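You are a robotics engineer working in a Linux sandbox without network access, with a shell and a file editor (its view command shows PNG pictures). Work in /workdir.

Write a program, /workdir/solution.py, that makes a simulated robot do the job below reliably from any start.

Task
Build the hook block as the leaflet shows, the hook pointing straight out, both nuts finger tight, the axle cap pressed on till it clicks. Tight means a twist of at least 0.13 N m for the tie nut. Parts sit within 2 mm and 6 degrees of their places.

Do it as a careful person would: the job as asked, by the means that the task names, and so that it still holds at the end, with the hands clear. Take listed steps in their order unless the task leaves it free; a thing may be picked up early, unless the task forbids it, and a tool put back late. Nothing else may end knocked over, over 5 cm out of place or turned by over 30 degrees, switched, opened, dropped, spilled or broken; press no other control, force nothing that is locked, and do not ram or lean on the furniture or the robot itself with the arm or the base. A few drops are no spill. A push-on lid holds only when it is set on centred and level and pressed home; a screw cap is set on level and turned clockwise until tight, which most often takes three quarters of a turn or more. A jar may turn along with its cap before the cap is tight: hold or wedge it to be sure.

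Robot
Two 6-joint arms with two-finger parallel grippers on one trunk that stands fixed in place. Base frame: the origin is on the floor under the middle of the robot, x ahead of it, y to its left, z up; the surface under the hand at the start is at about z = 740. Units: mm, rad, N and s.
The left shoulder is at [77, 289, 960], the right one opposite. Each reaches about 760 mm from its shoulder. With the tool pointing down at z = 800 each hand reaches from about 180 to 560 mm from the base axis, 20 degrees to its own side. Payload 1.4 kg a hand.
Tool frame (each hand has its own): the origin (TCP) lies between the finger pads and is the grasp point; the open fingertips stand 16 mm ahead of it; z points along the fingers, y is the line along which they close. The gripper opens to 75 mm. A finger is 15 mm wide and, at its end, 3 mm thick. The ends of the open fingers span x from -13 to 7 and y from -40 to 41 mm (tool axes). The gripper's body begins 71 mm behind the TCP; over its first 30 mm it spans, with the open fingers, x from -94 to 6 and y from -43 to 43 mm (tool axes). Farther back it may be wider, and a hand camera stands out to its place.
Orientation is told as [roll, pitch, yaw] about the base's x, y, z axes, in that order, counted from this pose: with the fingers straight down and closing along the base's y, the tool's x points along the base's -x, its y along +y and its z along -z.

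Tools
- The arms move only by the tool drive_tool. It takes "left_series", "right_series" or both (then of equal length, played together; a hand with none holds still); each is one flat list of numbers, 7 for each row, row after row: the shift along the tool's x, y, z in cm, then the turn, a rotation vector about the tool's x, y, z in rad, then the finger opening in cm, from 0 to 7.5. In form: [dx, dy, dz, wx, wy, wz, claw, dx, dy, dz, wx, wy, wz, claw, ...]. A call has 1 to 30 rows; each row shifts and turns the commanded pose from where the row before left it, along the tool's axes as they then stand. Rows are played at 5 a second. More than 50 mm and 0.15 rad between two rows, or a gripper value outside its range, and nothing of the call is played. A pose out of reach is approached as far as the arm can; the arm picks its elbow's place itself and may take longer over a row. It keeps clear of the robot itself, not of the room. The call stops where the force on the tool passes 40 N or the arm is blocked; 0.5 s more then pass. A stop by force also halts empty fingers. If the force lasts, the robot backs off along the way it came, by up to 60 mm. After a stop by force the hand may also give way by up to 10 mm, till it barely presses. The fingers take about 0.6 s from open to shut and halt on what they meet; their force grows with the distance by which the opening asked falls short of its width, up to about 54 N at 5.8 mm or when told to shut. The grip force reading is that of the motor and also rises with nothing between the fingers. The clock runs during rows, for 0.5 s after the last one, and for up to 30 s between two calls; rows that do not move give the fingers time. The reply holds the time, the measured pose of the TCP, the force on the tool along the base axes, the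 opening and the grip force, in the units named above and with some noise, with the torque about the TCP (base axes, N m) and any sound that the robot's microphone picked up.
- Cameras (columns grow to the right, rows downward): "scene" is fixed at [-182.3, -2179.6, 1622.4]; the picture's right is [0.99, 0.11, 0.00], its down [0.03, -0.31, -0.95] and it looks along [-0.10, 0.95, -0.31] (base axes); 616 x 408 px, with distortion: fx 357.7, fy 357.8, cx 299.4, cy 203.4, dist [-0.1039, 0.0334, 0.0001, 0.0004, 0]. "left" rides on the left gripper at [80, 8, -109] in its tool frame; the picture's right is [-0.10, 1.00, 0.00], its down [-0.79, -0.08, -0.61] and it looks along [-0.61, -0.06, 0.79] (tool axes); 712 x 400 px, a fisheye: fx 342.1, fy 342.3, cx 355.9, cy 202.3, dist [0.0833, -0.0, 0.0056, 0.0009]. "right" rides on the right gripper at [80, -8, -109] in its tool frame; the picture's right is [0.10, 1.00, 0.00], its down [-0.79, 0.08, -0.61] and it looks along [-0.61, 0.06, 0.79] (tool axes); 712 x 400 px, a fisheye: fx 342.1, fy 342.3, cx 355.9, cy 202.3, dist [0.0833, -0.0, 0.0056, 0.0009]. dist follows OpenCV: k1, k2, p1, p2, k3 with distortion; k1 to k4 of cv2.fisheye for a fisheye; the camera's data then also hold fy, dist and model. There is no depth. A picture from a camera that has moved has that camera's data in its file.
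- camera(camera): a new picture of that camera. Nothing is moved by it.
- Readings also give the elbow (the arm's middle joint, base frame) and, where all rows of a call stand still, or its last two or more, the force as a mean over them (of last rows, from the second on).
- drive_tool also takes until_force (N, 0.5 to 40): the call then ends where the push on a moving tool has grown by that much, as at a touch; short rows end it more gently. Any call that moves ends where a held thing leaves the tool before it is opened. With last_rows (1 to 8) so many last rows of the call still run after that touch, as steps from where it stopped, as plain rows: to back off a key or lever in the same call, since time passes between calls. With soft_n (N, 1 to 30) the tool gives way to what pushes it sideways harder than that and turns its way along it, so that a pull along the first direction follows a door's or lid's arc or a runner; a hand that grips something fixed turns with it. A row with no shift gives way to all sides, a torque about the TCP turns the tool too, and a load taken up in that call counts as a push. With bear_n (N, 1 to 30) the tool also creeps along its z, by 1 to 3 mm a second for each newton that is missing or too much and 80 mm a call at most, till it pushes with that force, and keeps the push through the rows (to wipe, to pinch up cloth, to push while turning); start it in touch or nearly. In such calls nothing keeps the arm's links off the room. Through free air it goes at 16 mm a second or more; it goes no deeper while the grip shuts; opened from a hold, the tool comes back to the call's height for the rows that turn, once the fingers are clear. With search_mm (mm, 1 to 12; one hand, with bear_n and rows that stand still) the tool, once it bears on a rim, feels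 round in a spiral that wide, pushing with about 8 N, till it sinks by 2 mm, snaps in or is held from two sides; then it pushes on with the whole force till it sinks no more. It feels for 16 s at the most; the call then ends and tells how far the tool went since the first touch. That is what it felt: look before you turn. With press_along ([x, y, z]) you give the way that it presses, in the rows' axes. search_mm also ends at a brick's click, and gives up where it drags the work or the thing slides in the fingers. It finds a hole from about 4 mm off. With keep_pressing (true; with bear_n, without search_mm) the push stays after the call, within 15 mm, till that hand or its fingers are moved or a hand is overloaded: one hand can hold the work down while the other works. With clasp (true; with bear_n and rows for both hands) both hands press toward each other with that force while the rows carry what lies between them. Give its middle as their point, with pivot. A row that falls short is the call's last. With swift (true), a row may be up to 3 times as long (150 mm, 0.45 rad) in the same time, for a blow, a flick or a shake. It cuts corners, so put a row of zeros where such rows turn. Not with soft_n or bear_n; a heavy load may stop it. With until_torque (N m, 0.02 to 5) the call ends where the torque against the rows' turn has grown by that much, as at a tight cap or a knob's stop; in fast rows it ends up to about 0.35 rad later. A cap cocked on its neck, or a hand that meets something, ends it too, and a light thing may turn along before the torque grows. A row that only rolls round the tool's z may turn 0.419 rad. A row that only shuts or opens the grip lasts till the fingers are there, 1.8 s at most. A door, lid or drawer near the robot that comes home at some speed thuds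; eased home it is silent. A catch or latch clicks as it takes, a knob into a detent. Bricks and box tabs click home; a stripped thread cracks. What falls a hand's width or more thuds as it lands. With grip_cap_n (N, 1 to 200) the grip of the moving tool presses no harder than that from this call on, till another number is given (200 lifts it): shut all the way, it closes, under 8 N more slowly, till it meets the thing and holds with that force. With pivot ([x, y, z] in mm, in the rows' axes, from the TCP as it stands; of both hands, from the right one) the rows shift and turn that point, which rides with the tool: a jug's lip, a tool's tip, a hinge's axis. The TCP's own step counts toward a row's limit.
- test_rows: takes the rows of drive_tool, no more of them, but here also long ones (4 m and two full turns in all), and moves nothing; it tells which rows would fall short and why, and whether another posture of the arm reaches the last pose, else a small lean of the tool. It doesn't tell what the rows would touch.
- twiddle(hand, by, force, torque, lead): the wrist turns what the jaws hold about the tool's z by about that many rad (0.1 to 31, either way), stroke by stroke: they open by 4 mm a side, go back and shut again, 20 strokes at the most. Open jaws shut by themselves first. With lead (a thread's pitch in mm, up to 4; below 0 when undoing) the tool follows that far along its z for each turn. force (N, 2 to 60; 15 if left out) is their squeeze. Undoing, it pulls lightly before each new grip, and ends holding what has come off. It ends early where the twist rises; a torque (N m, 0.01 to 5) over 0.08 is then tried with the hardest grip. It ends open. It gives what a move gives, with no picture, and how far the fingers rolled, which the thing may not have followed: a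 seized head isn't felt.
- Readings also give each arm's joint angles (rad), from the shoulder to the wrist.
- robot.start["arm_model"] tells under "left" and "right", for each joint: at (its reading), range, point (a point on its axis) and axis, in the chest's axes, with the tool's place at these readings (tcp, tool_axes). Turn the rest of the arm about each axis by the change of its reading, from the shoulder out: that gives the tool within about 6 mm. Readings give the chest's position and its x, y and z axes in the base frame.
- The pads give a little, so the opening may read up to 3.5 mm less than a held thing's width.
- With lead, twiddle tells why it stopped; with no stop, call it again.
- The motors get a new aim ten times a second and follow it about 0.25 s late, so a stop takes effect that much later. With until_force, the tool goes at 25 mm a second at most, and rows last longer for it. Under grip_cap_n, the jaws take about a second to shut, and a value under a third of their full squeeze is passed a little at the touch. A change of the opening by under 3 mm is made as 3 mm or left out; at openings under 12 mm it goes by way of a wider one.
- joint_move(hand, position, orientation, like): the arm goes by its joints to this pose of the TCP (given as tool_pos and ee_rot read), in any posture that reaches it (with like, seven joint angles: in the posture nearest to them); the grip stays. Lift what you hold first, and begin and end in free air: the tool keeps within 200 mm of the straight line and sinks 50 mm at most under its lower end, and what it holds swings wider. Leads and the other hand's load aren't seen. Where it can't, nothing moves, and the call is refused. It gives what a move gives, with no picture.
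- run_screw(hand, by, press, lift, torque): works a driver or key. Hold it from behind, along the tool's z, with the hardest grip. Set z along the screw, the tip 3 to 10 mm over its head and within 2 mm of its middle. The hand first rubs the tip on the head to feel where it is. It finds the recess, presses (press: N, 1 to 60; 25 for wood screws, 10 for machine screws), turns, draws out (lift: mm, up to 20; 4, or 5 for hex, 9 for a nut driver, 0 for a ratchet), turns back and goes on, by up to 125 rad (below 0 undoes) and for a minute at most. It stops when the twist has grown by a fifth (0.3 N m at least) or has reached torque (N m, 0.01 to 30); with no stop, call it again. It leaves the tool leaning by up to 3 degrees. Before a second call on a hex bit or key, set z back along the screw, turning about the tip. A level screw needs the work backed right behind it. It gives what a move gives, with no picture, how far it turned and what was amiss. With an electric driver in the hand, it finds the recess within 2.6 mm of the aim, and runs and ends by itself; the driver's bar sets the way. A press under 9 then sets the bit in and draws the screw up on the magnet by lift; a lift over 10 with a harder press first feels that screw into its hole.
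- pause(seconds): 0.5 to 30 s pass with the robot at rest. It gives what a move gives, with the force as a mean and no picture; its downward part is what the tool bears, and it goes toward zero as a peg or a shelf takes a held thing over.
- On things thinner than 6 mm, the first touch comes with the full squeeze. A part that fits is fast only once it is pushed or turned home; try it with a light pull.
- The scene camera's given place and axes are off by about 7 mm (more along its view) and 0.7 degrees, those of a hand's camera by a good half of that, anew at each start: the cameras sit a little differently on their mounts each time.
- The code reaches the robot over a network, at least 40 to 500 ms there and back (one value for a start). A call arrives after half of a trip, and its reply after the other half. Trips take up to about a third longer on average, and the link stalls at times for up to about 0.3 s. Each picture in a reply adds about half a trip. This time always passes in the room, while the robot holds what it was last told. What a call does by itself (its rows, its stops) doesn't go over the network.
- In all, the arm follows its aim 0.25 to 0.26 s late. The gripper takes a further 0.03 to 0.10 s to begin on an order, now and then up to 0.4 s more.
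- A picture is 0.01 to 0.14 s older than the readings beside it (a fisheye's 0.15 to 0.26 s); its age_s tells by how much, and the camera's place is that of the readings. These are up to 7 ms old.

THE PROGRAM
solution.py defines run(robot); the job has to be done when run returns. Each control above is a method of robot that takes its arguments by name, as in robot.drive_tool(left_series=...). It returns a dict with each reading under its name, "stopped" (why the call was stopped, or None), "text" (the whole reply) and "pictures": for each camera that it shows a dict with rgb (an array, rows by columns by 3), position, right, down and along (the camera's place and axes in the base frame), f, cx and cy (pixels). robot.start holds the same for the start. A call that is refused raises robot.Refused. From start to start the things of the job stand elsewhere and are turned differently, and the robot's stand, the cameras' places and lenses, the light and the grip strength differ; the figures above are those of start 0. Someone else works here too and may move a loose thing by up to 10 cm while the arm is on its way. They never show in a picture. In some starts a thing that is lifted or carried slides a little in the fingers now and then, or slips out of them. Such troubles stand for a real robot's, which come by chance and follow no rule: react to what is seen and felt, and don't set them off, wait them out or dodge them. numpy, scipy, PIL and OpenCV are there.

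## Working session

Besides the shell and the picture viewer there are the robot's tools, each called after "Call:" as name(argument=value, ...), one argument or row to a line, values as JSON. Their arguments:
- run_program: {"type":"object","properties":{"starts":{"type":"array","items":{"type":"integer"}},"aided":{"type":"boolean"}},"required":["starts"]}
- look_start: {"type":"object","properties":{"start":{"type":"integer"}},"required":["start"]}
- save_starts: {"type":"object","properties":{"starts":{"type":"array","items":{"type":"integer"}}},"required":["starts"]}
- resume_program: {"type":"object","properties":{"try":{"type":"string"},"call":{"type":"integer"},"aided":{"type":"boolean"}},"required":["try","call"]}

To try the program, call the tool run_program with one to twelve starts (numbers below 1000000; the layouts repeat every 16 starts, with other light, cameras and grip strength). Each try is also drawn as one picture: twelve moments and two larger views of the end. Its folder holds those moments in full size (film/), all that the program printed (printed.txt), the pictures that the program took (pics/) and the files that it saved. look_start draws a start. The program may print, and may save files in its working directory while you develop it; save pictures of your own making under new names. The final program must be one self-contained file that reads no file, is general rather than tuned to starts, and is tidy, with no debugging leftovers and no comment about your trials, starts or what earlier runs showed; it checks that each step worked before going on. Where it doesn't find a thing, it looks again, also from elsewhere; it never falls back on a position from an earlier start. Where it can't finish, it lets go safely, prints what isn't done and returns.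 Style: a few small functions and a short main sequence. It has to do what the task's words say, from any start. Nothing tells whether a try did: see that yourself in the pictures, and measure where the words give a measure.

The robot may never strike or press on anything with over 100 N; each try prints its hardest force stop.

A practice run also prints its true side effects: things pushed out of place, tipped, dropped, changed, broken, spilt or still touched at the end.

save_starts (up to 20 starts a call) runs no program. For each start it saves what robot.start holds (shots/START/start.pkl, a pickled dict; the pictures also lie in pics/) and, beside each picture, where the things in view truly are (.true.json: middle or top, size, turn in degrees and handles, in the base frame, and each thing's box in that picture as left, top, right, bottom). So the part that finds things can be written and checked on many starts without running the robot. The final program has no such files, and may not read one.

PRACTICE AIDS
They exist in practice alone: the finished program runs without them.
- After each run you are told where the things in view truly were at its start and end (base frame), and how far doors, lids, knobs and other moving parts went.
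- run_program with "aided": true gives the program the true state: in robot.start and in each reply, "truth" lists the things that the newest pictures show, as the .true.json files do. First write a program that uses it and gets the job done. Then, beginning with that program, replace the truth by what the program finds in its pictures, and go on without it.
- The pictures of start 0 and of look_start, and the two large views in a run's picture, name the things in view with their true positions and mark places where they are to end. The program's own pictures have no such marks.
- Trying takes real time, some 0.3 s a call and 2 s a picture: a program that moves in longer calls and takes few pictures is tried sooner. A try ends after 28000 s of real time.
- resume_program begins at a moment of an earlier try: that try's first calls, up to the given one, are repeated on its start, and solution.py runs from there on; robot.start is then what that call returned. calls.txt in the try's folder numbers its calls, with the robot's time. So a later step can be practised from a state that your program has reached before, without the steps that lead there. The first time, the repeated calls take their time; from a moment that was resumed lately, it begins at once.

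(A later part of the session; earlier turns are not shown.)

View /workdir/runs/059_start279/film.png

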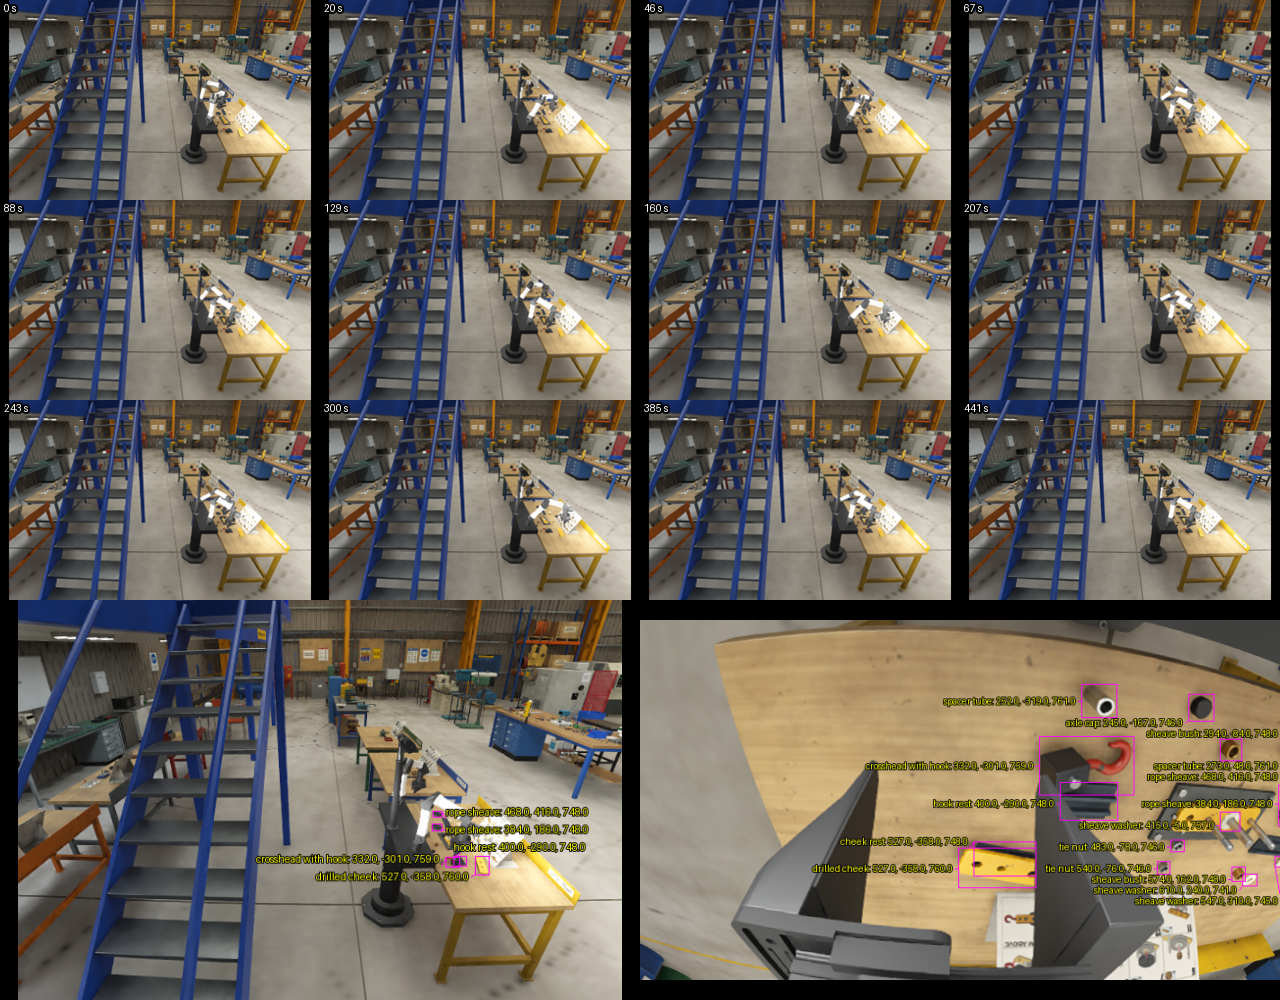

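View /workdir/runs/059_start278/film.png

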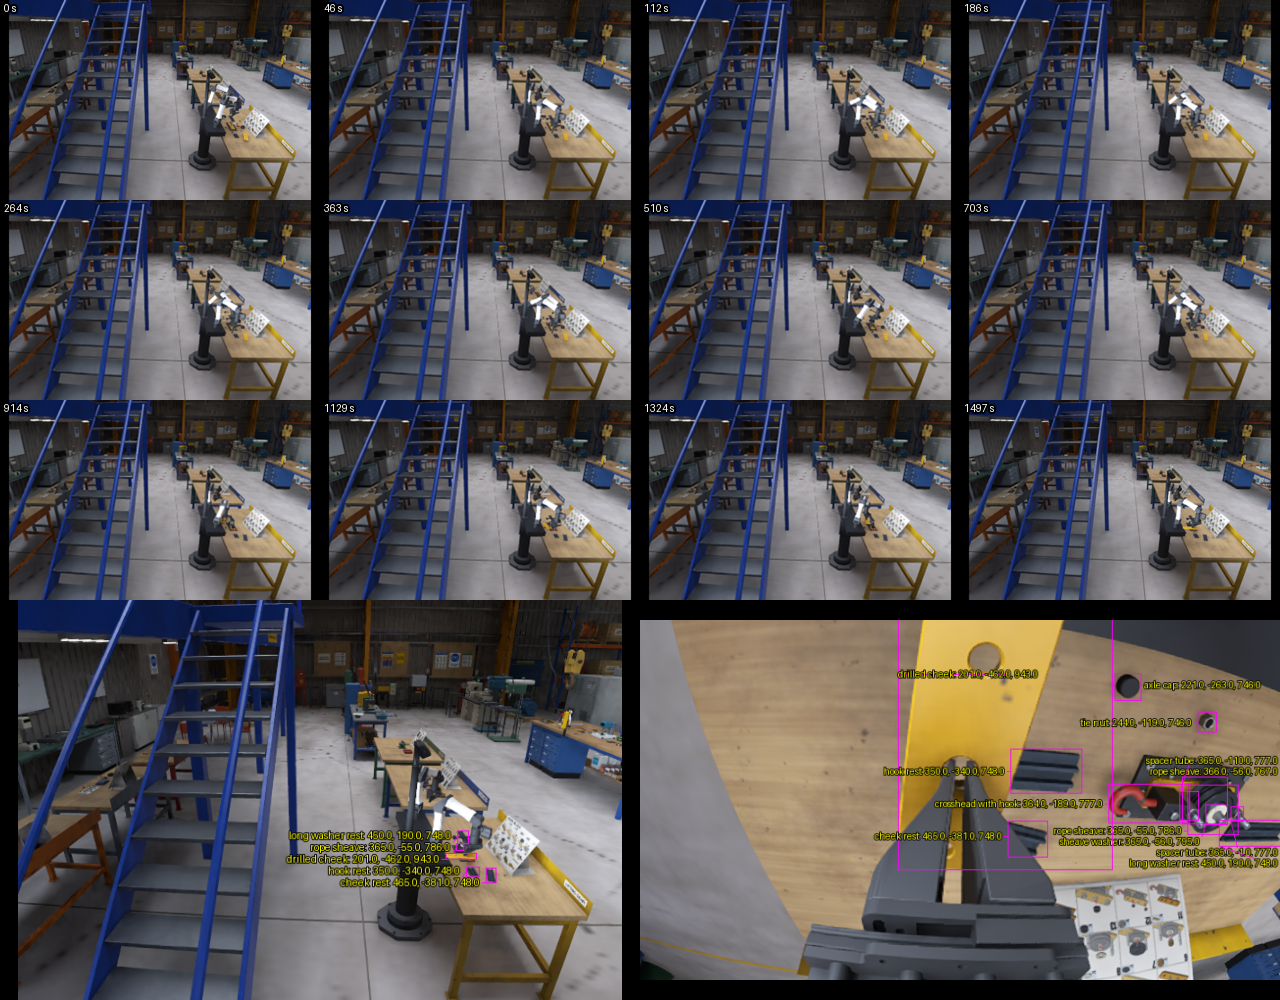

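```bash
cd /workdir && cat src/f_parts.py
```

```text
# ---------------------------------------------------------------- parts
# A part's frame has its origin at the lowest point of its axis, as it sits in the block.

HOOK = np.array([(0, -25, 6), (0, -32, 6), (-1.4, -42, 6), (-7.7, -51.5, 6.2), (-14.6, -59.6, 6.7), (-18.6, -68.1, 7.1),
                 (-18.6, -75.8, 7.3), (-15.1, -83.4, 7.3), (-8.7, -88.8, 6.9), (-.2, -90.8, 6.6), (8.6, -88.6, 6.3),
                 (15.4, -82.7, 5.9), (18.4, -74.1, 4.8), (18.1, -63.8, 3.6)])
CHEEK_HOLES = (HOOK_HOLE, 7.05), (STUDS[0], 6.5), (AXLE, 8.5), (STUDS[1], 6.5)


def flip(height):
    return pose((0, 0, height), (np.pi, 0, 0))


def from_either_end(outline, height):
    """The outline of a part whose ends are alike, from that of its upper end."""
    def seen(eye):
        T = np.eye(4) if eye[2] > height / 2 else flip(height)
        points = outline(carry(T, eye))
        return np.hstack([carry(T, points[:, :3]), points[:, 3:6] @ T[:3, :3].T, points[:, 6:]])
    return seen


def ring_outline(radius, bore, height, cue):
    def outline(eye):
        top, bottom = (circle(0, 0, z, radius, cue, int(20 + 1.2 * radius)) for z in (height - .5, .5))
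        near = facing(top, eye)
        top[near, 6:] = ANY
        hole = circle(0, 0, height - .3, bore, DARK, 28 * bool(bore))
        side = [top[near], bottom[near], flanks(0, 0, 1, height - 1, radius, eye, cue)]
        return np.vstack(side + [top[~near], hole] * int(eye[2] - height > .12 * norm(eye)))
    return from_either_end(outline, height)


def washer_outline(eye):
    """From afar a washer is told by its blue; close by, where the hand shades it, by any edge."""
    close = norm(eye) < 162
    rim, hole = circle(0, 0, 2.8, 19 - .2 * close, (0, 0, not close), 48), circle(0, 0, 2.8, 8.45, (0, 0, close - 1), 24)
    near, far = facing(rim, eye), ~facing(hole, eye)
    if close:
        return np.vstack([rim, hole, lowered(rim[near], 2.6), lowered(hole[far], 2.6)])
    return np.vstack([rim[~near], hole[~far], lowered(rim[near], .8), lowered(hole[far], 1.3)])


def sheave_outline(eye):
    top, bottom = (circle(0, 0, z, 41.8, DARK, 72) for z in (15.5, .5))
    top[facing(top, eye), 6:] = ANY
    return np.vstack([top, bottom[facing(bottom, eye)], circle(0, 0, 15.7, 12.5, ANY, 32)])


def nut_outline(eye):
    corners = circle(0, 0, 11.5, 10.9, count=6)[:, :3]
    top = np.vstack([line(a, b, ANY, 2) for a, b in zip(corners, np.roll(corners, -1, 0))])
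    near, hole = top[facing(top, eye)], circle(0, 0, 11.7, 6.3, ANY if norm(eye) < 162 else DARK, 24)
    if eye[2] < .6 * norm(eye):
        ridges = [line(corner, corner - (0, 0, 11), ANY, 1.5) for corner in corners if corner @ unit(eye * (1, 1, 0)) > -5]
        return np.vstack([lowered(near, 11), *ridges, *([top, hole] if eye[2] > .25 * norm(eye) else [near])])
    return np.vstack([top, hole] + [lowered(near, 11)] * int(norm(eye) < 162))


def crosshead_outline(eye):
    middle, half = np.array([0, 0, 28]), np.array([15.55, 21.4, 19.9])
    normals = np.vstack([np.eye(3), -np.eye(3)])
    lit = normals @ (eye - middle) > abs(normals) @ half
    parts = []
    for first, second in itertools.combinations(range(6), 2):
        centre, along = middle + (normals[first] + normals[second]) * half, np.cross(*normals[[first, second]]) * half
        if along.any() and (lit[first] or lit[second]):
            parts.append(line(centre - along * .9, centre + along * .9))
    parts += [circle(0, 0, z, 6.85, LIGHT, 24) for z, seen in ((54.7, lit[2]), (1.3, lit[5])) if seen]
    hook = np.vstack([np.linspace(a, b, 3, False) for a, b in zip(HOOK, HOOK[1:])])
    spine = np.c_[hook[:, :2], np.full(len(hook), 28)]
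    along = unit(np.gradient(spine, axis=0))
    aside = unit(np.cross(along, eye - spine)) * hook[:, 2:]
    return np.vstack(parts + [edge_points(spine + side * aside, side * along, (.3, -1.5, 0)) for side in (1, -1)])


def cheek_outline(eye):
    return np.vstack([slab(27, 94, 13, 7.5, 1, (.6, 0, -1), eye),
                      *(circle(0, y, 7.6, radius, DARK, 24) for y, radius in CHEEK_HOLES)])


def ring(radius, z):
    return circle(0, 0, z, radius, count=12)[:, :3]


def grip(z, tilt=0., x=0., y=0., yaw=0.):
    """The tool's pose on a part, with the lowest spot of the fingertips at this place."""
    lowest = -1.4 + 5.4 * np.clip(tilt / .3, -1, 1)
    return hand_pose(x, y, z, yaw, tilt) @ pose((-lowest, 0, -TIP))


def end_grip(roll, yaw):
    """A grip on the two end faces of the crosshead, rolled about the hook's shank."""
    return pose((0, 0, 28), (0, roll, 0)) @ grip(8, yaw=yaw)


def either_end(turns, height):
    return np.concatenate([turns, turns @ flip(height)])


def lying(height, turn=(0, 0, 0), anchor=(0, 0, 0)):
    """How a part lies: turned so, with a point of it at this height."""
    return pose((0, 0, height), turn) @ pose(-np.array(anchor))


def hook_ways(*ways):
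    return [lying(height, Rotation.from_euler('yx', (roll, dip)).as_matrix(), (0, 0, 28)) for height, roll, dip in ways]


TILTS = (0, .2, .4, .6, .75, .92, -.25, -.5, -.65)
ACROSS = np.pi / 2, -np.pi / 2
ROUND = np.array([spin(k * np.pi / 12) for k in range(24)])


@dataclasses.dataclass
class Look:
    """How a part shows on the table."""
    spot: tuple  # the colour and the bounds on the half width of its patch, and the point in the middle of that
    marks: list  # colours, with the points that show them
    ways: list = (np.eye(4),)  # the ways it lies, before a turn about the upright
    wobble: float = .004       # by how much it may lean otherwise than its ways
    odds: float = 1.

    def doubt(self):
        """How far a first guess at its pose may be off."""
        return spread(self.wobble, .2, 6, .3 + 20 * self.wobble)

    def and_leaning(self, *ways):
        """This look, and that of the part when it has come to lie on something."""
        colour, least, most, middle = self.spot
        return [self, Look((colour, least * .6, most, middle), self.marks, ways, .15, .9)]

    def and_lying(self, radius, height, turn=0.):
        """This look of a round part, and that of the part when it has fallen over."""
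        colour, way = self.spot[0], lying(radius, (0, np.pi / 2, 0), (0, 0, height / 2)) @ spin(turn)
        along = np.linspace((3 - height / 2, 0, 2 * radius), (height / 2 - 3, 0, 2 * radius), 8)
        around = circle(0, 0, 0, 1, count=12)[:, :3] * (height / 2 + 13, radius + 11, 0) + (0, 0, radius)
        marks = [(colour, carry(inv(way), along)), (other_than(colour), carry(inv(way), around))]
        return [self, Look((colour, 3, 20, carry(inv(way), (0, 0, 1.6 * radius))), marks, [way], odds=.9)]


def other_than(colour):
    return lambda *tint: ~colour(*tint)


@dataclasses.dataclass(eq=False)
class Kind:
    """A kind of part."""
    name: str
    count: int
    bodies: list      # its solids
    outline: object
    looks: list       # its usual look, and that after a fall if it differs
    grips: dict       # for each of the fingers' openings on it, the tool's poses
    force: float
    alike: np.ndarray  # the turns that leave it the same
    sway: float = .01  # by how much it may swing in the fingers
    play: float = .3   # by how much it may creep sideways in them
    spare: float = 14.  # how much wider than the part the fingers open
    holds: np.ndarray = None  # the poses, relative to its own, at which it can be taken
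    stands: list = (np.eye(4),)  # the ways in which it may be set down
    rough: list = ()  # openings and grips that only serve to move it to a better place

    def __post_init__(self):
        pairs = [(width, grip) for width, grips in self.grips.items() for grip in grips]
        self.exact = np.arange(len(pairs) + len(self.rough)) < len(pairs)
        self.widths, self.grips = map(np.array, zip(*pairs, *self.rough))
        self.holds = self.alike if self.holds is None else self.holds
        self.top = self.bodies[0][0][2, 3] + self.bodies[0][4]

    def solids(self, T):
        return [(T @ body[0], *body[1:]) for body in self.bodies]

    def turned(self, way):
        """All the different turns about the upright of a way to lie."""
        return ROUND[:24 // len(self.alike) if way[2, 2] == 1 else 24] @ way


def toppling(name, radius, height, outline, looks, grips, force, alike, rough=()):
    """A kind of round part of which there are two. One that has fallen over is turned and stood up in steps."""
    way = looks[1].ways[0]
    rough = [*rough, *((width, inv(way) @ grip(z, tilt, yaw=yaw)) for width, yaw in ((2 * radius, 0), (height, np.pi / 2))
                       for z, tilt in ((0, 0), (0, .4), (0, .75), (5, 0)))]
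    return Kind(name, 2, [post(0, 0, 0, radius, height)], outline, looks, grips, force, alike,
                holds=either_end(alike, height), stands=[np.eye(4), way], rough=rough)


WASHER = Kind('washer', 3, [post(0, 0, 0, 19, 3)], washer_outline,
              [Look((white, 11, 26, (0, 0, 3)),
                    [(white, ring(11.5, 3)), (white, ring(16.5, 3)), (other_than(white), ring(24, 3))],
                    [lying(0), lying(16), lying(5, (.25, 0, 0)), lying(10, (.55, 0, 0))], .15)],
              {38: [grip(z, tilt) for z in (0, -4) for tilt in TILTS]}, 35, ROUND, .05)
BUSH = toppling('bush', 12, 16, ring_outline(11.8, 8.45, 16, ANY),
                Look((bronze, 7, 22, (0, 0, 8)), [(bronze, ring(10, 16)), (bronze, ring(9, 7))]).and_lying(12, 16),
                {24: [grip(0, tilt) for tilt in TILTS]}, 40, ROUND)
SHEAVE = Kind('sheave', 2, [post(0, 0, 0, 42, 16)], sheave_outline,
              Look((grey, 35, 56, (0, 0, 12)), [(grey, ring(37, 16)), (grey, ring(24, 16))])
              .and_leaning(lying(16), lying(6, (.14, 0, 0)), lying(12, (.3, 0, 0))),
              {32.5: [grip(9, tilt, -4 * np.clip(tilt / .3, -1, 1), y) for y in (25, -25) for tilt in (0, .2, .4, .55, -.2)]},
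              60, ROUND, sway=.08, play=4, spare=9)
SPACER = toppling('spacer', 10, 42, ring_outline(9.9, 6.4, 42, ANY),
                  Look((grey, 6, 19, (0, 0, 42)), [(grey, ring(8.3, 42)), (dark, ring(2, 42))]).and_lying(10, 42),
                  {20: [grip(22, tilt) for tilt in TILTS]}, 40, ROUND)
HOOK_RESTS = hook_ways((28.6, 0, .25), (18, 1.57, -.15), (18, -1.57, -.15), (36.5, 0, 0))
HOOK_OVER = pose((0, 0, 56), (0, np.pi, 0))
CROSSHEAD = Kind('crosshead', 1, [(pose((0, 0, 7.5)), 16, 22, 1, 41), post(0, 0, 0, 7, 56),
                                  (pose((0, -36, 22)), 6, 15, 1, 12), post(0, -73, 21, 25, 14)], crosshead_outline,
                 Look((scarlet, 13, 36, (0, -68, 28)),
                      [(scarlet, np.c_[HOOK[4:, :2], [28] * 10]), *((dark, ring(12, z) * (1, 1.4, 1)) for z in (17, 39))],
                      HOOK_RESTS, .15)
                 .and_leaning(HOOK_RESTS[0] @ HOOK_OVER,
                              *hook_ways(*((30 + 20 * dip, k * np.pi / 4, dip) for k in range(8) for dip in (-.1, .35)))),
                 {32: [grip(26, tilt, y=y, yaw=yaw) for yaw, y in zip(ACROSS, (-16, -11)) for tilt in (0, .2, .4, .6, -.25)],
                  44: [end_grip(side * roll, yaw) for yaw in (0, np.pi) for side in (1, -1) for roll in (.8, 1.57, 2.35)]},
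                 60, ROUND[:1], .2, 1.2, stands=HOOK_RESTS[:3])
CHEEK = Kind('drilled cheek', 1, [(pose(), 27, 94, 12, 8)], cheek_outline,
             Look((yellow, 18, 40, (0, 0, 8)),
                  [(yellow, rectangle(20, 84, 8, 8, ANY, 20)[:, :3]), (dark, np.array([(0, y, 8) for y, _ in CHEEK_HOLES]))],
                  [lying(0), lying(16)])
             .and_leaning(*(lying(10, side * np.array(turn)) for side in (1, -1) for turn in ((.1, 0, 0), (0, .35, 0)))),
             {54: [grip(0, tilt, yaw=yaw) for yaw in ACROSS for tilt in (0, .2, .4)]}, 60, ROUND[:1], sway=.05, spare=20,
             holds=np.array([pose((0, 0, -18 * abs(roll)), (0, roll, 0)) for roll in np.linspace(-.3, .3, 9)]),
             rough=[*((54, grip(0, tilt, yaw=yaw)) for yaw in ACROSS for tilt in (.6, .75)),
                    *((21, grip(2, tilt, x, AXLE, yaw)) for x in (16, -16) for yaw in ACROSS for tilt in (0, .3))])
NUT = toppling('nut', 11, 12, from_either_end(nut_outline, 12),
               Look((grey, 6, 17, (0, 0, 12)), [(grey, ring(8, 12))]).and_lying(9.5, 12, np.pi / 2),
               {19: [grip(0, tilt) for tilt in TILTS]}, 25, ROUND[::4],
               [(22, grip(0, tilt, yaw=np.pi / 2)) for tilt in (.92, -.65)])
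CAP = Kind('axle cap', 1, [post(0, 0, 0, 13, 13)], ring_outline(12.8, 0, 12.5, DARK),
           [Look((charcoal, 8, 21, (0, 0, 12)), [(charcoal, ring(9, 13)), (charcoal, ring(3, 13))])],
           {26: [grip(0, tilt) for tilt in TILTS]}, 25, ROUND)
HOOK_END = dataclasses.replace(CROSSHEAD, grips={49: [grip(20, tilt, -1.3, -73, yaw) for yaw in ACROSS for tilt in TILTS]})
KINDS = WASHER, BUSH, SHEAVE, SPACER, CROSSHEAD, CHEEK, NUT, CAP


@dataclasses.dataclass(eq=False)
class Part:
    """A part that has been seen: where it is, how well it matched, in which view and with which look."""
    kind: Kind
    T: np.ndarray
    score: float = 0.
    view: View = None
    look: Look = None

    def __post_init__(self):
        self.look = self.look or self.kind.looks[-1 if abs(self.T[2, 2]) < .5 else 0]

    def solids(self):
        return self.kind.solids(self.T)

    def middle(self):
        return carry(self.T, self.look.spot[3])

    def sunken(self):
        """Whether it would have to lie within the jig's plate."""
        T, half_width, _, _, height = self.solids()[0]
        x, y, z = carry(T, (0, 0, height / 2))
        return z - min(half_width, height / 2) < 5 and distance_to(JIG_SOLIDS[0], (x, y, 4)) < 0

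    def same_as(self, other):
        return self.kind is other.kind and norm(self.middle() - other.middle()) < .6 * self.kind.widths[0] + 4
```

```bash
cd /workdir && cat src/c_view.py src/e_survey.py src/i_bench.py; cat tmp/d19.py; ls runs/059_start279 runs/059_start279/pics | head -30
```

```text
# ---------------------------------------------------------------- pictures

CELL = 2
GROUND = np.stack([*np.mgrid[-210:340:CELL, -600:600:CELL], np.full((275, 600), 8.)], -1)


def wood_colour(picture):
    pixels = picture['rgb'][::4, ::4].reshape(-1, 3)
    red, green, blue = pixels.T
    woody = (red > 1.08 * green) & (green > 1.15 * blue) & (blue > .35 * red) & (red > 70)
    return np.median(pixels[woody], axis=0) if woody.sum() > 200 else np.array([170., 135, 90])


# Colours are tested on a picture's tint: its colour divided by that of the table's wood.

def grey(red, green, blue):
    return blue > 1.22 * red


def white(red, green, blue):
    return (blue > 1.22 * red) & (red > .8)


def dark(red, green, blue):
    return red < .55


def charcoal(red, green, blue):
    return (blue > 1.22 * red) & (red < .65)


def bronze(red, green, blue):
    return blue < .8 * red


def yellow(red, green, blue):
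    return (blue < .68 * green) & (green > .8) & (red < 1.35 * green)


def scarlet(red, green, blue):
    return (red > 1.45 * green) & (blue > .8 * green)


def bare(red, green, blue):
    return (abs(blue - red) < .2 * red) & (red > .55)


class View:
    """A hand camera's picture, with the camera's pose."""

    def __init__(self, picture, T, hue):
        self.T, self.lens = T, np.array(picture['dist'])
        self.focal = np.array([picture['f'], picture['fy']])
        self.middle = np.array([picture['cx'], picture['cy']])
        self.rgb, self.soft = picture['rgb'], cv2.GaussianBlur(picture['rgb'], (0, 0), .8)
        self.wood = np.float32(hue / hue[0] * wood_colour(picture)[0])
        self.free = np.ones(self.rgb.shape[:2], np.uint8)

    def project(self, points):
        p = carry(inv(self.T), points)
        r = np.hypot(p[..., :1], p[..., 1:2]) + 1e-9
        angle = np.arctan2(r, p[..., 2:])
        return self.middle + self.focal * p[..., :2] / r * angle * np.polyval([*self.lens[::-1], 1], angle ** 2)

    def on_level(self, pixels, z):
        """Where the rays through these pixels meet the level z."""
        flat = (np.asarray(pixels, float) - self.middle) / self.focal
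        angle = r = norm(flat, axis=-1, keepdims=True) + 1e-9
        for _ in range(10):
            angle = r / np.polyval([*self.lens[::-1], 1], angle ** 2)
        rays = np.concatenate([flat / r * np.sin(angle), np.cos(angle)], -1) @ self.T[:3, :3].T
        return self.T[:3, 3] + rays * (self.T[2, 3] - z) / np.maximum(-rays[..., 2:], 1e-3)

    def hide(self, points):
        """Rules out the pixels that a convex body with these corners covers."""
        cv2.fillConvexPoly(self.free, cv2.convexHull(self.project(points).round().astype(np.int32)), 0)

    def has(self, colour, pixels=None):
        """Which of some pixels, or of all, show a colour."""
        rgb = self.soft if pixels is None else self.sample(self.soft, pixels)
        return colour(*np.moveaxis(rgb / self.wood + .02, -1, 0))

    def contours(self, colour, closing=3):
        mask = cv2.morphologyEx(self.has(colour) * self.free, cv2.MORPH_CLOSE, np.ones((closing, closing), np.uint8))
        return cv2.findContours(mask, cv2.RETR_EXTERNAL, cv2.CHAIN_APPROX_NONE)[0]

    def ground(self):
        return np.float32(self.project(GROUND))

    def spots(self, colour, least, most, areas):
        """The pixels in the middle of the patches of a colour, within any of some areas of the ground,
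        whose half width in mm is between these bounds."""
        mask, middles = np.zeros_like(self.free), set()
        for contour in self.contours(colour, 5):
            small = np.ptp(self.on_level(contour[:, 0], 8), axis=0).max() < 2.5 * most + 20
            cv2.drawContours(mask, [cv2.convexHull(contour) if small else contour], 0, 1, -1)
        for area in areas:
            depth = CELL * cv2.distanceTransform(self.sample(mask, self.ground) * area, cv2.DIST_L2, 5)
            count, labels = cv2.connectedComponents(np.uint8(depth > least))
            cores = (labels == k for k in range(1, count))
            middles |= {tuple(GROUND[core].mean(0)) for core in cores if depth[core].max() < most}
        return [self.project(middle) for middle in sorted(middles)]

    @staticmethod
    def sample(image, pixels):
        return cv2.remap(image, np.atleast_3d(pixels.astype(np.float32)).reshape(len(pixels), -1, 2), None,
                         cv2.INTER_LINEAR).reshape(pixels.shape[:-1] + image.shape[2:])

    def colours(self, pixels):
        return self.sample(self.rgb, pixels) * (170 / self.wood[0])

    def shows(self, points, solids=()):
        """Which points are in the picture, and hidden neither by the hand nor by one of the solids."""
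        seen = self.sample(self.free, self.project(points)) > 0
        sight = points[:, None] + unit(self.T[:3, 3] - points)[:, None] * np.arange(0, 130, 3.)[:, None]
        for solid in solids:
            if distance_to(solid, sight[:, ::10]).min() < 20:
                distance = distance_to(solid, sight)
                seen &= (distance.min(1) > 1.5) | (abs(distance[:, 0]) < 1.5) & (distance.min(1) > -2)
        return seen

    def normals(self, T, outline):
        pixels = self.project(carry(T, outline[:, :3]))
        along = unit(self.project(carry(T, outline[:, :3] + .1 * outline[:, 3:6])) - pixels)
        return pixels, along[:, ::-1] * (1, -1)

    def steps(self, pixels, inward, cue, reach):
        """How strong an edge there is at each half pixel along the normals."""
        offsets = np.arange(-reach - 2, reach + 2.1, .5)
        profile = self.colours(pixels[:, None] + offsets[:, None] * inward[:, None])
        slope = 2 * gaussian_filter1d(profile, 1.4, axis=1, order=1)
        return offsets, np.where(cue.any(1)[:, None], (slope * cue[:, None]).sum(2), norm(slope, axis=2) / 1.5)

    def edges(self, T, outline, reach):
        """The edge nearest to each point of the outline: its pixel, normal and weight."""
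        pixels, inward = self.normals(T, outline)
        offsets, strength = self.steps(pixels, inward, outline[:, 6:], reach)
        left, middle, right = strength[:, 2:-4], strength[:, 3:-3], strength[:, 4:-2]
        peaks = np.where((middle >= left) & (middle > right), middle.clip(0), 0)
        best = np.arange(len(pixels)), (np.sqrt(peaks) * np.exp(-.5 * (offsets[3:-3] / reach) ** 2)).argmax(1)
        fine = (left - right)[best] / np.minimum((left - 2 * middle + right)[best], -1e-6) / 4
        found = pixels + (offsets[3:-3][best[1]] + fine.clip(-.5, .5))[:, None] * inward
        return found, inward, ((peaks[best] - 2) / 8).clip(0, 1)

    def slide(self, T, outline, reach, doubt):
        """The pose shifted, in the likeliest way, to where in the picture the outline matches best."""
        pixels, inward = self.normals(T, outline)
        grid = np.arange(-reach, reach + .1, 1 if reach < 12 else 2)
        shifts = np.stack(np.meshgrid(grid, grid), -1).reshape(-1, 2)
        places = pixels[:, None] + shifts
        slope = (self.colours(places + inward[:, None]) - self.colours(places - inward[:, None])) / 2
        cue = outline[:, None, 6:]
        strength = np.where(cue.any(2), (slope * cue).sum(2), norm(slope, axis=2) / 1.5)
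        match = np.tanh(strength.clip(0) / 15).mean(0) * (1 - .1 * (shifts ** 2).sum(1) / reach ** 2)
        middle = carry(T, outline[:, :3].mean(0))
        slope = self.project(middle + np.eye(3)) - self.project(middle)
        link = doubt[3:, 3:] @ slope
        return pose(link @ np.linalg.solve(slope.T @ link, shifts[match.argmax()])) @ T

    def fit(self, shape, guess, doubt, solids=(), search=0, start=None, reaches=(4, 3, 2, 1.5, 1.5)):
        """Fits a shape's pose. Returns it, the share of its edges that match, and what the picture tells of it."""
        T = guess if start is None else start
        outline = shape(carry(inv(T), self.T[:3, 3]))
        outline = outline[self.shows(carry(T, outline[:, :3]), solids)]
        if len(outline) < 12:
            return guess, 0., np.zeros((6, 6))
        if search:
            return self.fit(shape, guess, doubt, solids, 0, self.slide(T, outline, search, doubt), reaches)
        trust = inv(doubt)
        for reach in reaches:
            found, inward, weight = self.edges(T, outline, reach)
            for _ in range(2):
                trials = np.array([carry(nudged(T, step), outline[:, :3]) for step in np.eye(7, 6, -1) * 1e-4])
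                miss = ((self.project(trials) - found) * inward).sum(2)
                slope, miss = (miss[1:] - miss[0]) * 1e4, miss[0]
                weighted = slope * weight / (1 + (3 * miss / reach) ** 2) / reach ** 2
                told = weighted @ slope.T
                T = nudged(T, -np.linalg.solve(told + trust, weighted @ miss + trust @ gap(guess, T)))
        return T, (weight * np.exp(-miss ** 2)).sum() / (len(miss) + 4), told


# ---------------------------------------------------------------- the jig and the arms' calibration

TOURS = (0, 0), (-60, .9), (-60, -.9)  # by how much the hand is lifted and turned on each look round


def hand_pose(x, y, z, yaw=0., tilt=0.):
    """A tool pose. With no yaw the fingers close along y; a tilt points them ahead."""
    return pose((x, y, z)) @ spin(yaw) @ pose(turn=(0, -tilt, 0)) @ DOWN


def long_axis(points):
    """The middle, heading, length and width of the level box round some points."""
    middle, sides, angle = cv2.minAreaRect(np.float32(points[:, :2]))
    return middle, np.radians(angle) - (sides[0] > sides[1]) * np.pi / 2, max(sides), min(sides)


def spot_jig(view):
    """The jig's most likely pose in a view that is not yet calibrated, and how well it matches."""
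    best = np.eye(4), 0.
    for contour in view.contours(yellow, 13):
        middle, heading, length, width = long_axis(view.on_level(contour[:, 0], CHEEK_TOP))
        for flip in (0, np.pi) if 150 < length < 230 and 30 < width < 90 else ():
            fit = view.fit(jig_outline, pose((*middle, 0)) @ spin(heading + flip), spread(.06, .06, 15, 12),
                           search=16, reaches=(10, 8, 6, 4, 3, 2, 1.5))
            best = max(best, fit[:2], key=lambda fit: fit[1])
    return best


def tour(arm, lift, yaw):
    """Takes the camera over the arm's side of the table, halting at each view point."""
    arm.opening = OPEN
    for x, y, tilt in (220, 420, 0), (230, 110, 0), (350, -20, 0), (470, 70, .3), (480, 370, .3), (360, 400, 0):
        arm.travel(arm.drawn_in(arm.base @ hand_pose(x, y * arm.sign, 950 + lift, yaw, tilt))[0])
        yield


def find_jig(arm):
    """Looks over the arm's side of the table till it sees the jig. Returns the shots, and their order by how well."""
    for lift, yaw in TOURS:
        shots = [arm.snap() for _ in tour(arm, lift, yaw)]
        arm.hue = np.median([wood_colour(picture) for picture, _, _ in shots], axis=0)
        arm.find_fingers([picture for picture, _, _ in shots])
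        spots = [spot_jig(arm.view(picture, arm.tool(q, reading), OPEN)) for picture, q, reading in shots]
        order = np.argsort([-match for _, match in spots])
        jig, match = spots[order[0]]
        if match > .5:
            arm.base = inv(pose(jig[:3, 3] * (1, 1, 0)) @ spin(rotvec(jig)[2])) @ arm.base
            return shots, order
    raise Trouble('the jig was not found')


def calibrate(arm):
    """Calibrates the arm on views of the jig from all round. Returns the views."""
    shots, order = find_jig(arm)
    for picture, q, reading in (shots[k] for k in order):
        arm.learn(arm.view(picture, arm.tool(q, reading), OPEN), q, JIG_SOLIDS)
    for yaw, tilt in (-1.4, 0), (0, .35), (1.4, 0):
        stand = hand_pose(0, 0, 170, arm.heading(np.zeros(2)) + yaw, tilt) @ pose((25 + 100 * tilt, 0, 0))
        arm.travel(arm.drawn_in(stand)[0])
        shots.append(arm.snap())
        arm.learn(arm.view(shots[-1][0], arm.tool(), OPEN), arm.q, JIG_SOLIDS)
    arm.doubt = arm.DOUBT / 4
    for picture, q, reading in (shots[k] for k in (7, 6, 8, *order)):
        arm.learn(arm.view(picture, arm.tool(q, reading), OPEN), q, JIG_SOLIDS)
    return [arm.view(picture, arm.tool(q, reading), OPEN) for picture, q, reading in shots]


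# ---------------------------------------------------------------- the bench

class Bench:
    """The two arms and what is known of the things on the table."""

    def __init__(self, robot):
        self.arms = [Arm(robot, 'right'), Arm(robot, 'left')]
        self.busy = self.arms[1]
        self.fixtures, self.built, self.loose, self.doubted, self.inland = [], [], [], [], None

    def survey(self):
        views = [view for arm in self.arms for view in calibrate(self.use(arm))]
        self.fixtures, self.inland = find_leaflet(views), find_table(views)
        self.notice(views)
        self.fixtures += find_rests(views, self.solids())
        self.fixtures += [(raised(part.T, -part.T[2, 3]), 16, 75, 2, 13) for part in self.loose
                          if part.kind is CHEEK and part.T[2, 3] > 8]

    def use(self, arm):
        """Moves the other arm out of the way."""
        if self.busy is not arm:
            self.busy.park()
            self.busy = arm
        return arm

    def block(self, without=None):
        return JIG_SOLIDS + [solid for part in self.built if part is not without for solid in part.solids()]

    def solids(self, without=None):
        """Everything on the table, but for a part or a kind of parts."""
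        others = [part for part in self.loose if without not in (part, part.kind)]
        return self.block(without) + self.fixtures + [solid for part in others for solid in part.solids()]

    def awkward(self, arm, part):
        """A cost for taking this part now: washers that lie on things go first, then parts close to the block."""
        raised_washers = [other for other in self.loose if other.kind is WASHER and other.T[2, 3] > 3]
        if part.kind is WASHER:
            cost = 5 * (len(raised_washers) > 0) * (part not in raised_washers)
        else:
            cost = sum(20 * (distance_to(part.solids()[0], other.T[:3, 3]) < 19) for other in raised_washers)
        return cost + .3 * (arm is not self.busy) + min(3, norm(part.T[:2, 3] - (60, AXLE)) / 50)

    def notice(self, views, lost=None):
        """Brings the list of loose parts up to date. Sightings at doubted places count for less."""
        solids = self.block() + self.fixtures[:1]
        placed = [Part(CHEEK, pose((0, 0, 8))), *self.built]
        found = [part for part in find_parts(views, solids, lost, (True, vacant(JIG_SOLIDS + self.fixtures)))
                 if not part.sunken() and not any(map(part.same_as, placed))]
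        for part in found:
            part.score *= .7 ** sum(map(part.same_as, self.doubted))
        kept = [part for part in self.loose if not any(map(part.same_as, found)) and not gone(part, views, solids)]
        ranked = sorted(found + kept, key=lambda part: -part.score)
        self.loose = [part for kind in KINDS for part in [part for part in ranked if part.kind is kind][:self.left(kind)]]

    def doubt(self, part):
        """Forgets a part that is not there or cannot be reached."""
        self.loose = [other for other in self.loose if other is not part]
        self.doubted.append(part)

    def left(self, kind):
        return kind.count - sum(part.kind is kind for part in self.built)

    def known(self, kind, least=SURE):
        return sum(part.kind is kind and part.score > least for part in self.loose)

    def search(self, kind):
        """Looks over the table, from ever new places, until all parts of this kind are known, or at least one."""
        for lift, yaw in TOURS:
            for arm in sorted(self.arms, key=lambda arm: arm is not self.busy):
                if self.known(kind) == self.left(kind):
                    return
                self.notice([self.use(arm).look() for _ in tour(self.use(arm), lift, yaw)], kind)
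            if self.known(kind):
                return
        if not self.known(kind, 0):
            raise Trouble(f'no {kind.name} was found')


import sys; sys.path.insert(0,'/workdir/dev')
from audit import *
r,a,b=sys.argv[1],int(sys.argv[2]),int(sys.argv[3])
P=[d for d in pics('runs/'+r) if a<=d['n']<=b and d['side']!='scene']
ims=[cv2.resize(cv2.imread(d['file'])[:,:,::-1],(445,250)) for d in P]
sheet(ims,'tmp/a.png',4,labels=['#%d %s %s'%(d['n'],d['side'][0],np.round(d['position']).astype(int)) for d in P])
runs/059_start279:
calls.txt
film
film.png
pics
printed.txt
solution.py

runs/059_start279/pics:
000_left.json
000_left.png
000_right.json
000_right.png
000_scene.json
000_scene.png
004_right.json
004_right.png
006_right.json
006_right.png
009_right.json
009_right.png
012_right.json
012_right.png
014_right.json
014_right.png
017_right.json
017_right.png
020_right.json
020_right.png
023_right.json
```

```bash
cd /workdir && cat dev/audit.py; python3 tmp/d19.py 059_start279 1 62; ls dev
```

```text
# audit.py NNN : from the saved pictures of clean runs: look-round tours and the checks of each axle step
import sys,glob,json,os,numpy as np,cv2
sys.path.insert(0,'/workdir/dev')
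from util import sheet
JIG={0:(415,-129),1:(365,-29),2:(415,-129),3:(515,-79),8:(465,-79),9:(415,-129),10:(365,-79),11:(415,-129),12:(415,-79),13:(465,-29),14:(465,-79),15:(365,-179)}
def pics(r):
    out=[]
    for f in sorted(glob.glob(r+'/pics/*.json'),key=lambda f:int(os.path.basename(f).split('_')[0])):
        d=json.load(open(f)); d['file']=f[:-5]+'.png'; d['n']=int(os.path.basename(f).split('_')[0]); d['side']=os.path.basename(f).split('_')[1][:-5]; out.append(d)
    return out
if __name__=='__main__':
  for r in sorted(glob.glob(f'runs/{sys.argv[1]}_start*')):
    P=[d for d in pics(r) if d['side']!='scene' and d['n']>0]
    print(r,len(P),' '.join('%d%s'%(d['n'],d['side'][0]) for d in P[18:] if d['position'][2]>1000 and d['position'][2]>1035))
audit.py
base.py
calls.py
carries.py
cases.txt
data.py
devlib.py
e1.py
e2.py
final.sh
fingers.py
fit0.py
fit1.py
fit2.py
fit3.py
fit4.py
hdr.py
inject.py
mk.sh
notight.py
replay.py
shapefit.py
show.py
stack.py
step.sh
sub.py
summ.sh
t.py
t_acc.py
t_acc2.py
t_at.py
t_batch.py
t_batch2.py
t_batch3.py
t_batch4.py
t_batch5.py
t_batch6.py
t_body.py
t_bundle.py
t_c.py
t_cal.py
t_ch.py
t_cross.py
t_det.py
t_drops.py
t_err.py
t_fall.py
t_fplan.py
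t_guard.py
t_guard2.py
t_hook.py
t_ik.py
t_ins.py
t_insp.py
t_l.py
t_loc.py
t_ly.py
t_p1.py
t_plan.py
t_s.py
t_s2.py
t_sh.py
t_stops.py
t_w2.py
t_watch.py
util.py
w2_opts.py
x1.py
x10.py
x11.py
x12.py
x2.py
x3.py
x4.py
x5.py
x6.py
x7.py
x8.py
x9.py
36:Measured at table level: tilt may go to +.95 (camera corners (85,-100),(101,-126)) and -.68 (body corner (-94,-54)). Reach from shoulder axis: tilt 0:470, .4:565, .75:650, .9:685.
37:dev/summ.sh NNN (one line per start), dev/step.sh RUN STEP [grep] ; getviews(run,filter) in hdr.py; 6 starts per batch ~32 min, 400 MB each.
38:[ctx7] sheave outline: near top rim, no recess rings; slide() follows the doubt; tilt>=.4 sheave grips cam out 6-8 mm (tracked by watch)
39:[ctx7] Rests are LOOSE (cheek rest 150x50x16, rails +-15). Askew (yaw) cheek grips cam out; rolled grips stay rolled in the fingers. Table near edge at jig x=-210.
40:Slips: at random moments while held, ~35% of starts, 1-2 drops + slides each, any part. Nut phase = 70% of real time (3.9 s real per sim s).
41:[ctx9] SIM RUNS ELSEWHERE IN PARALLEL: batch time ~ same for 2 or 12 starts (notight 25 min, full 85 min); limit = 3.x GB local memory.
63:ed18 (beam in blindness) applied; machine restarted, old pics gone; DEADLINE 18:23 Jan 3
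64:058 = aided notight test of ed17/18 (solution.py DEV; clean candidate tmp/final_next.py; validated: tmp/final_055.py 11/12, tmp/final_045.py 23/24)
65:059 (clean, ed17/18; tmp/final_next.py) unaided 272-281,285,287: 10/12. 278: force stop 44N, cheek stuck on hand; 279: no bush found.
```

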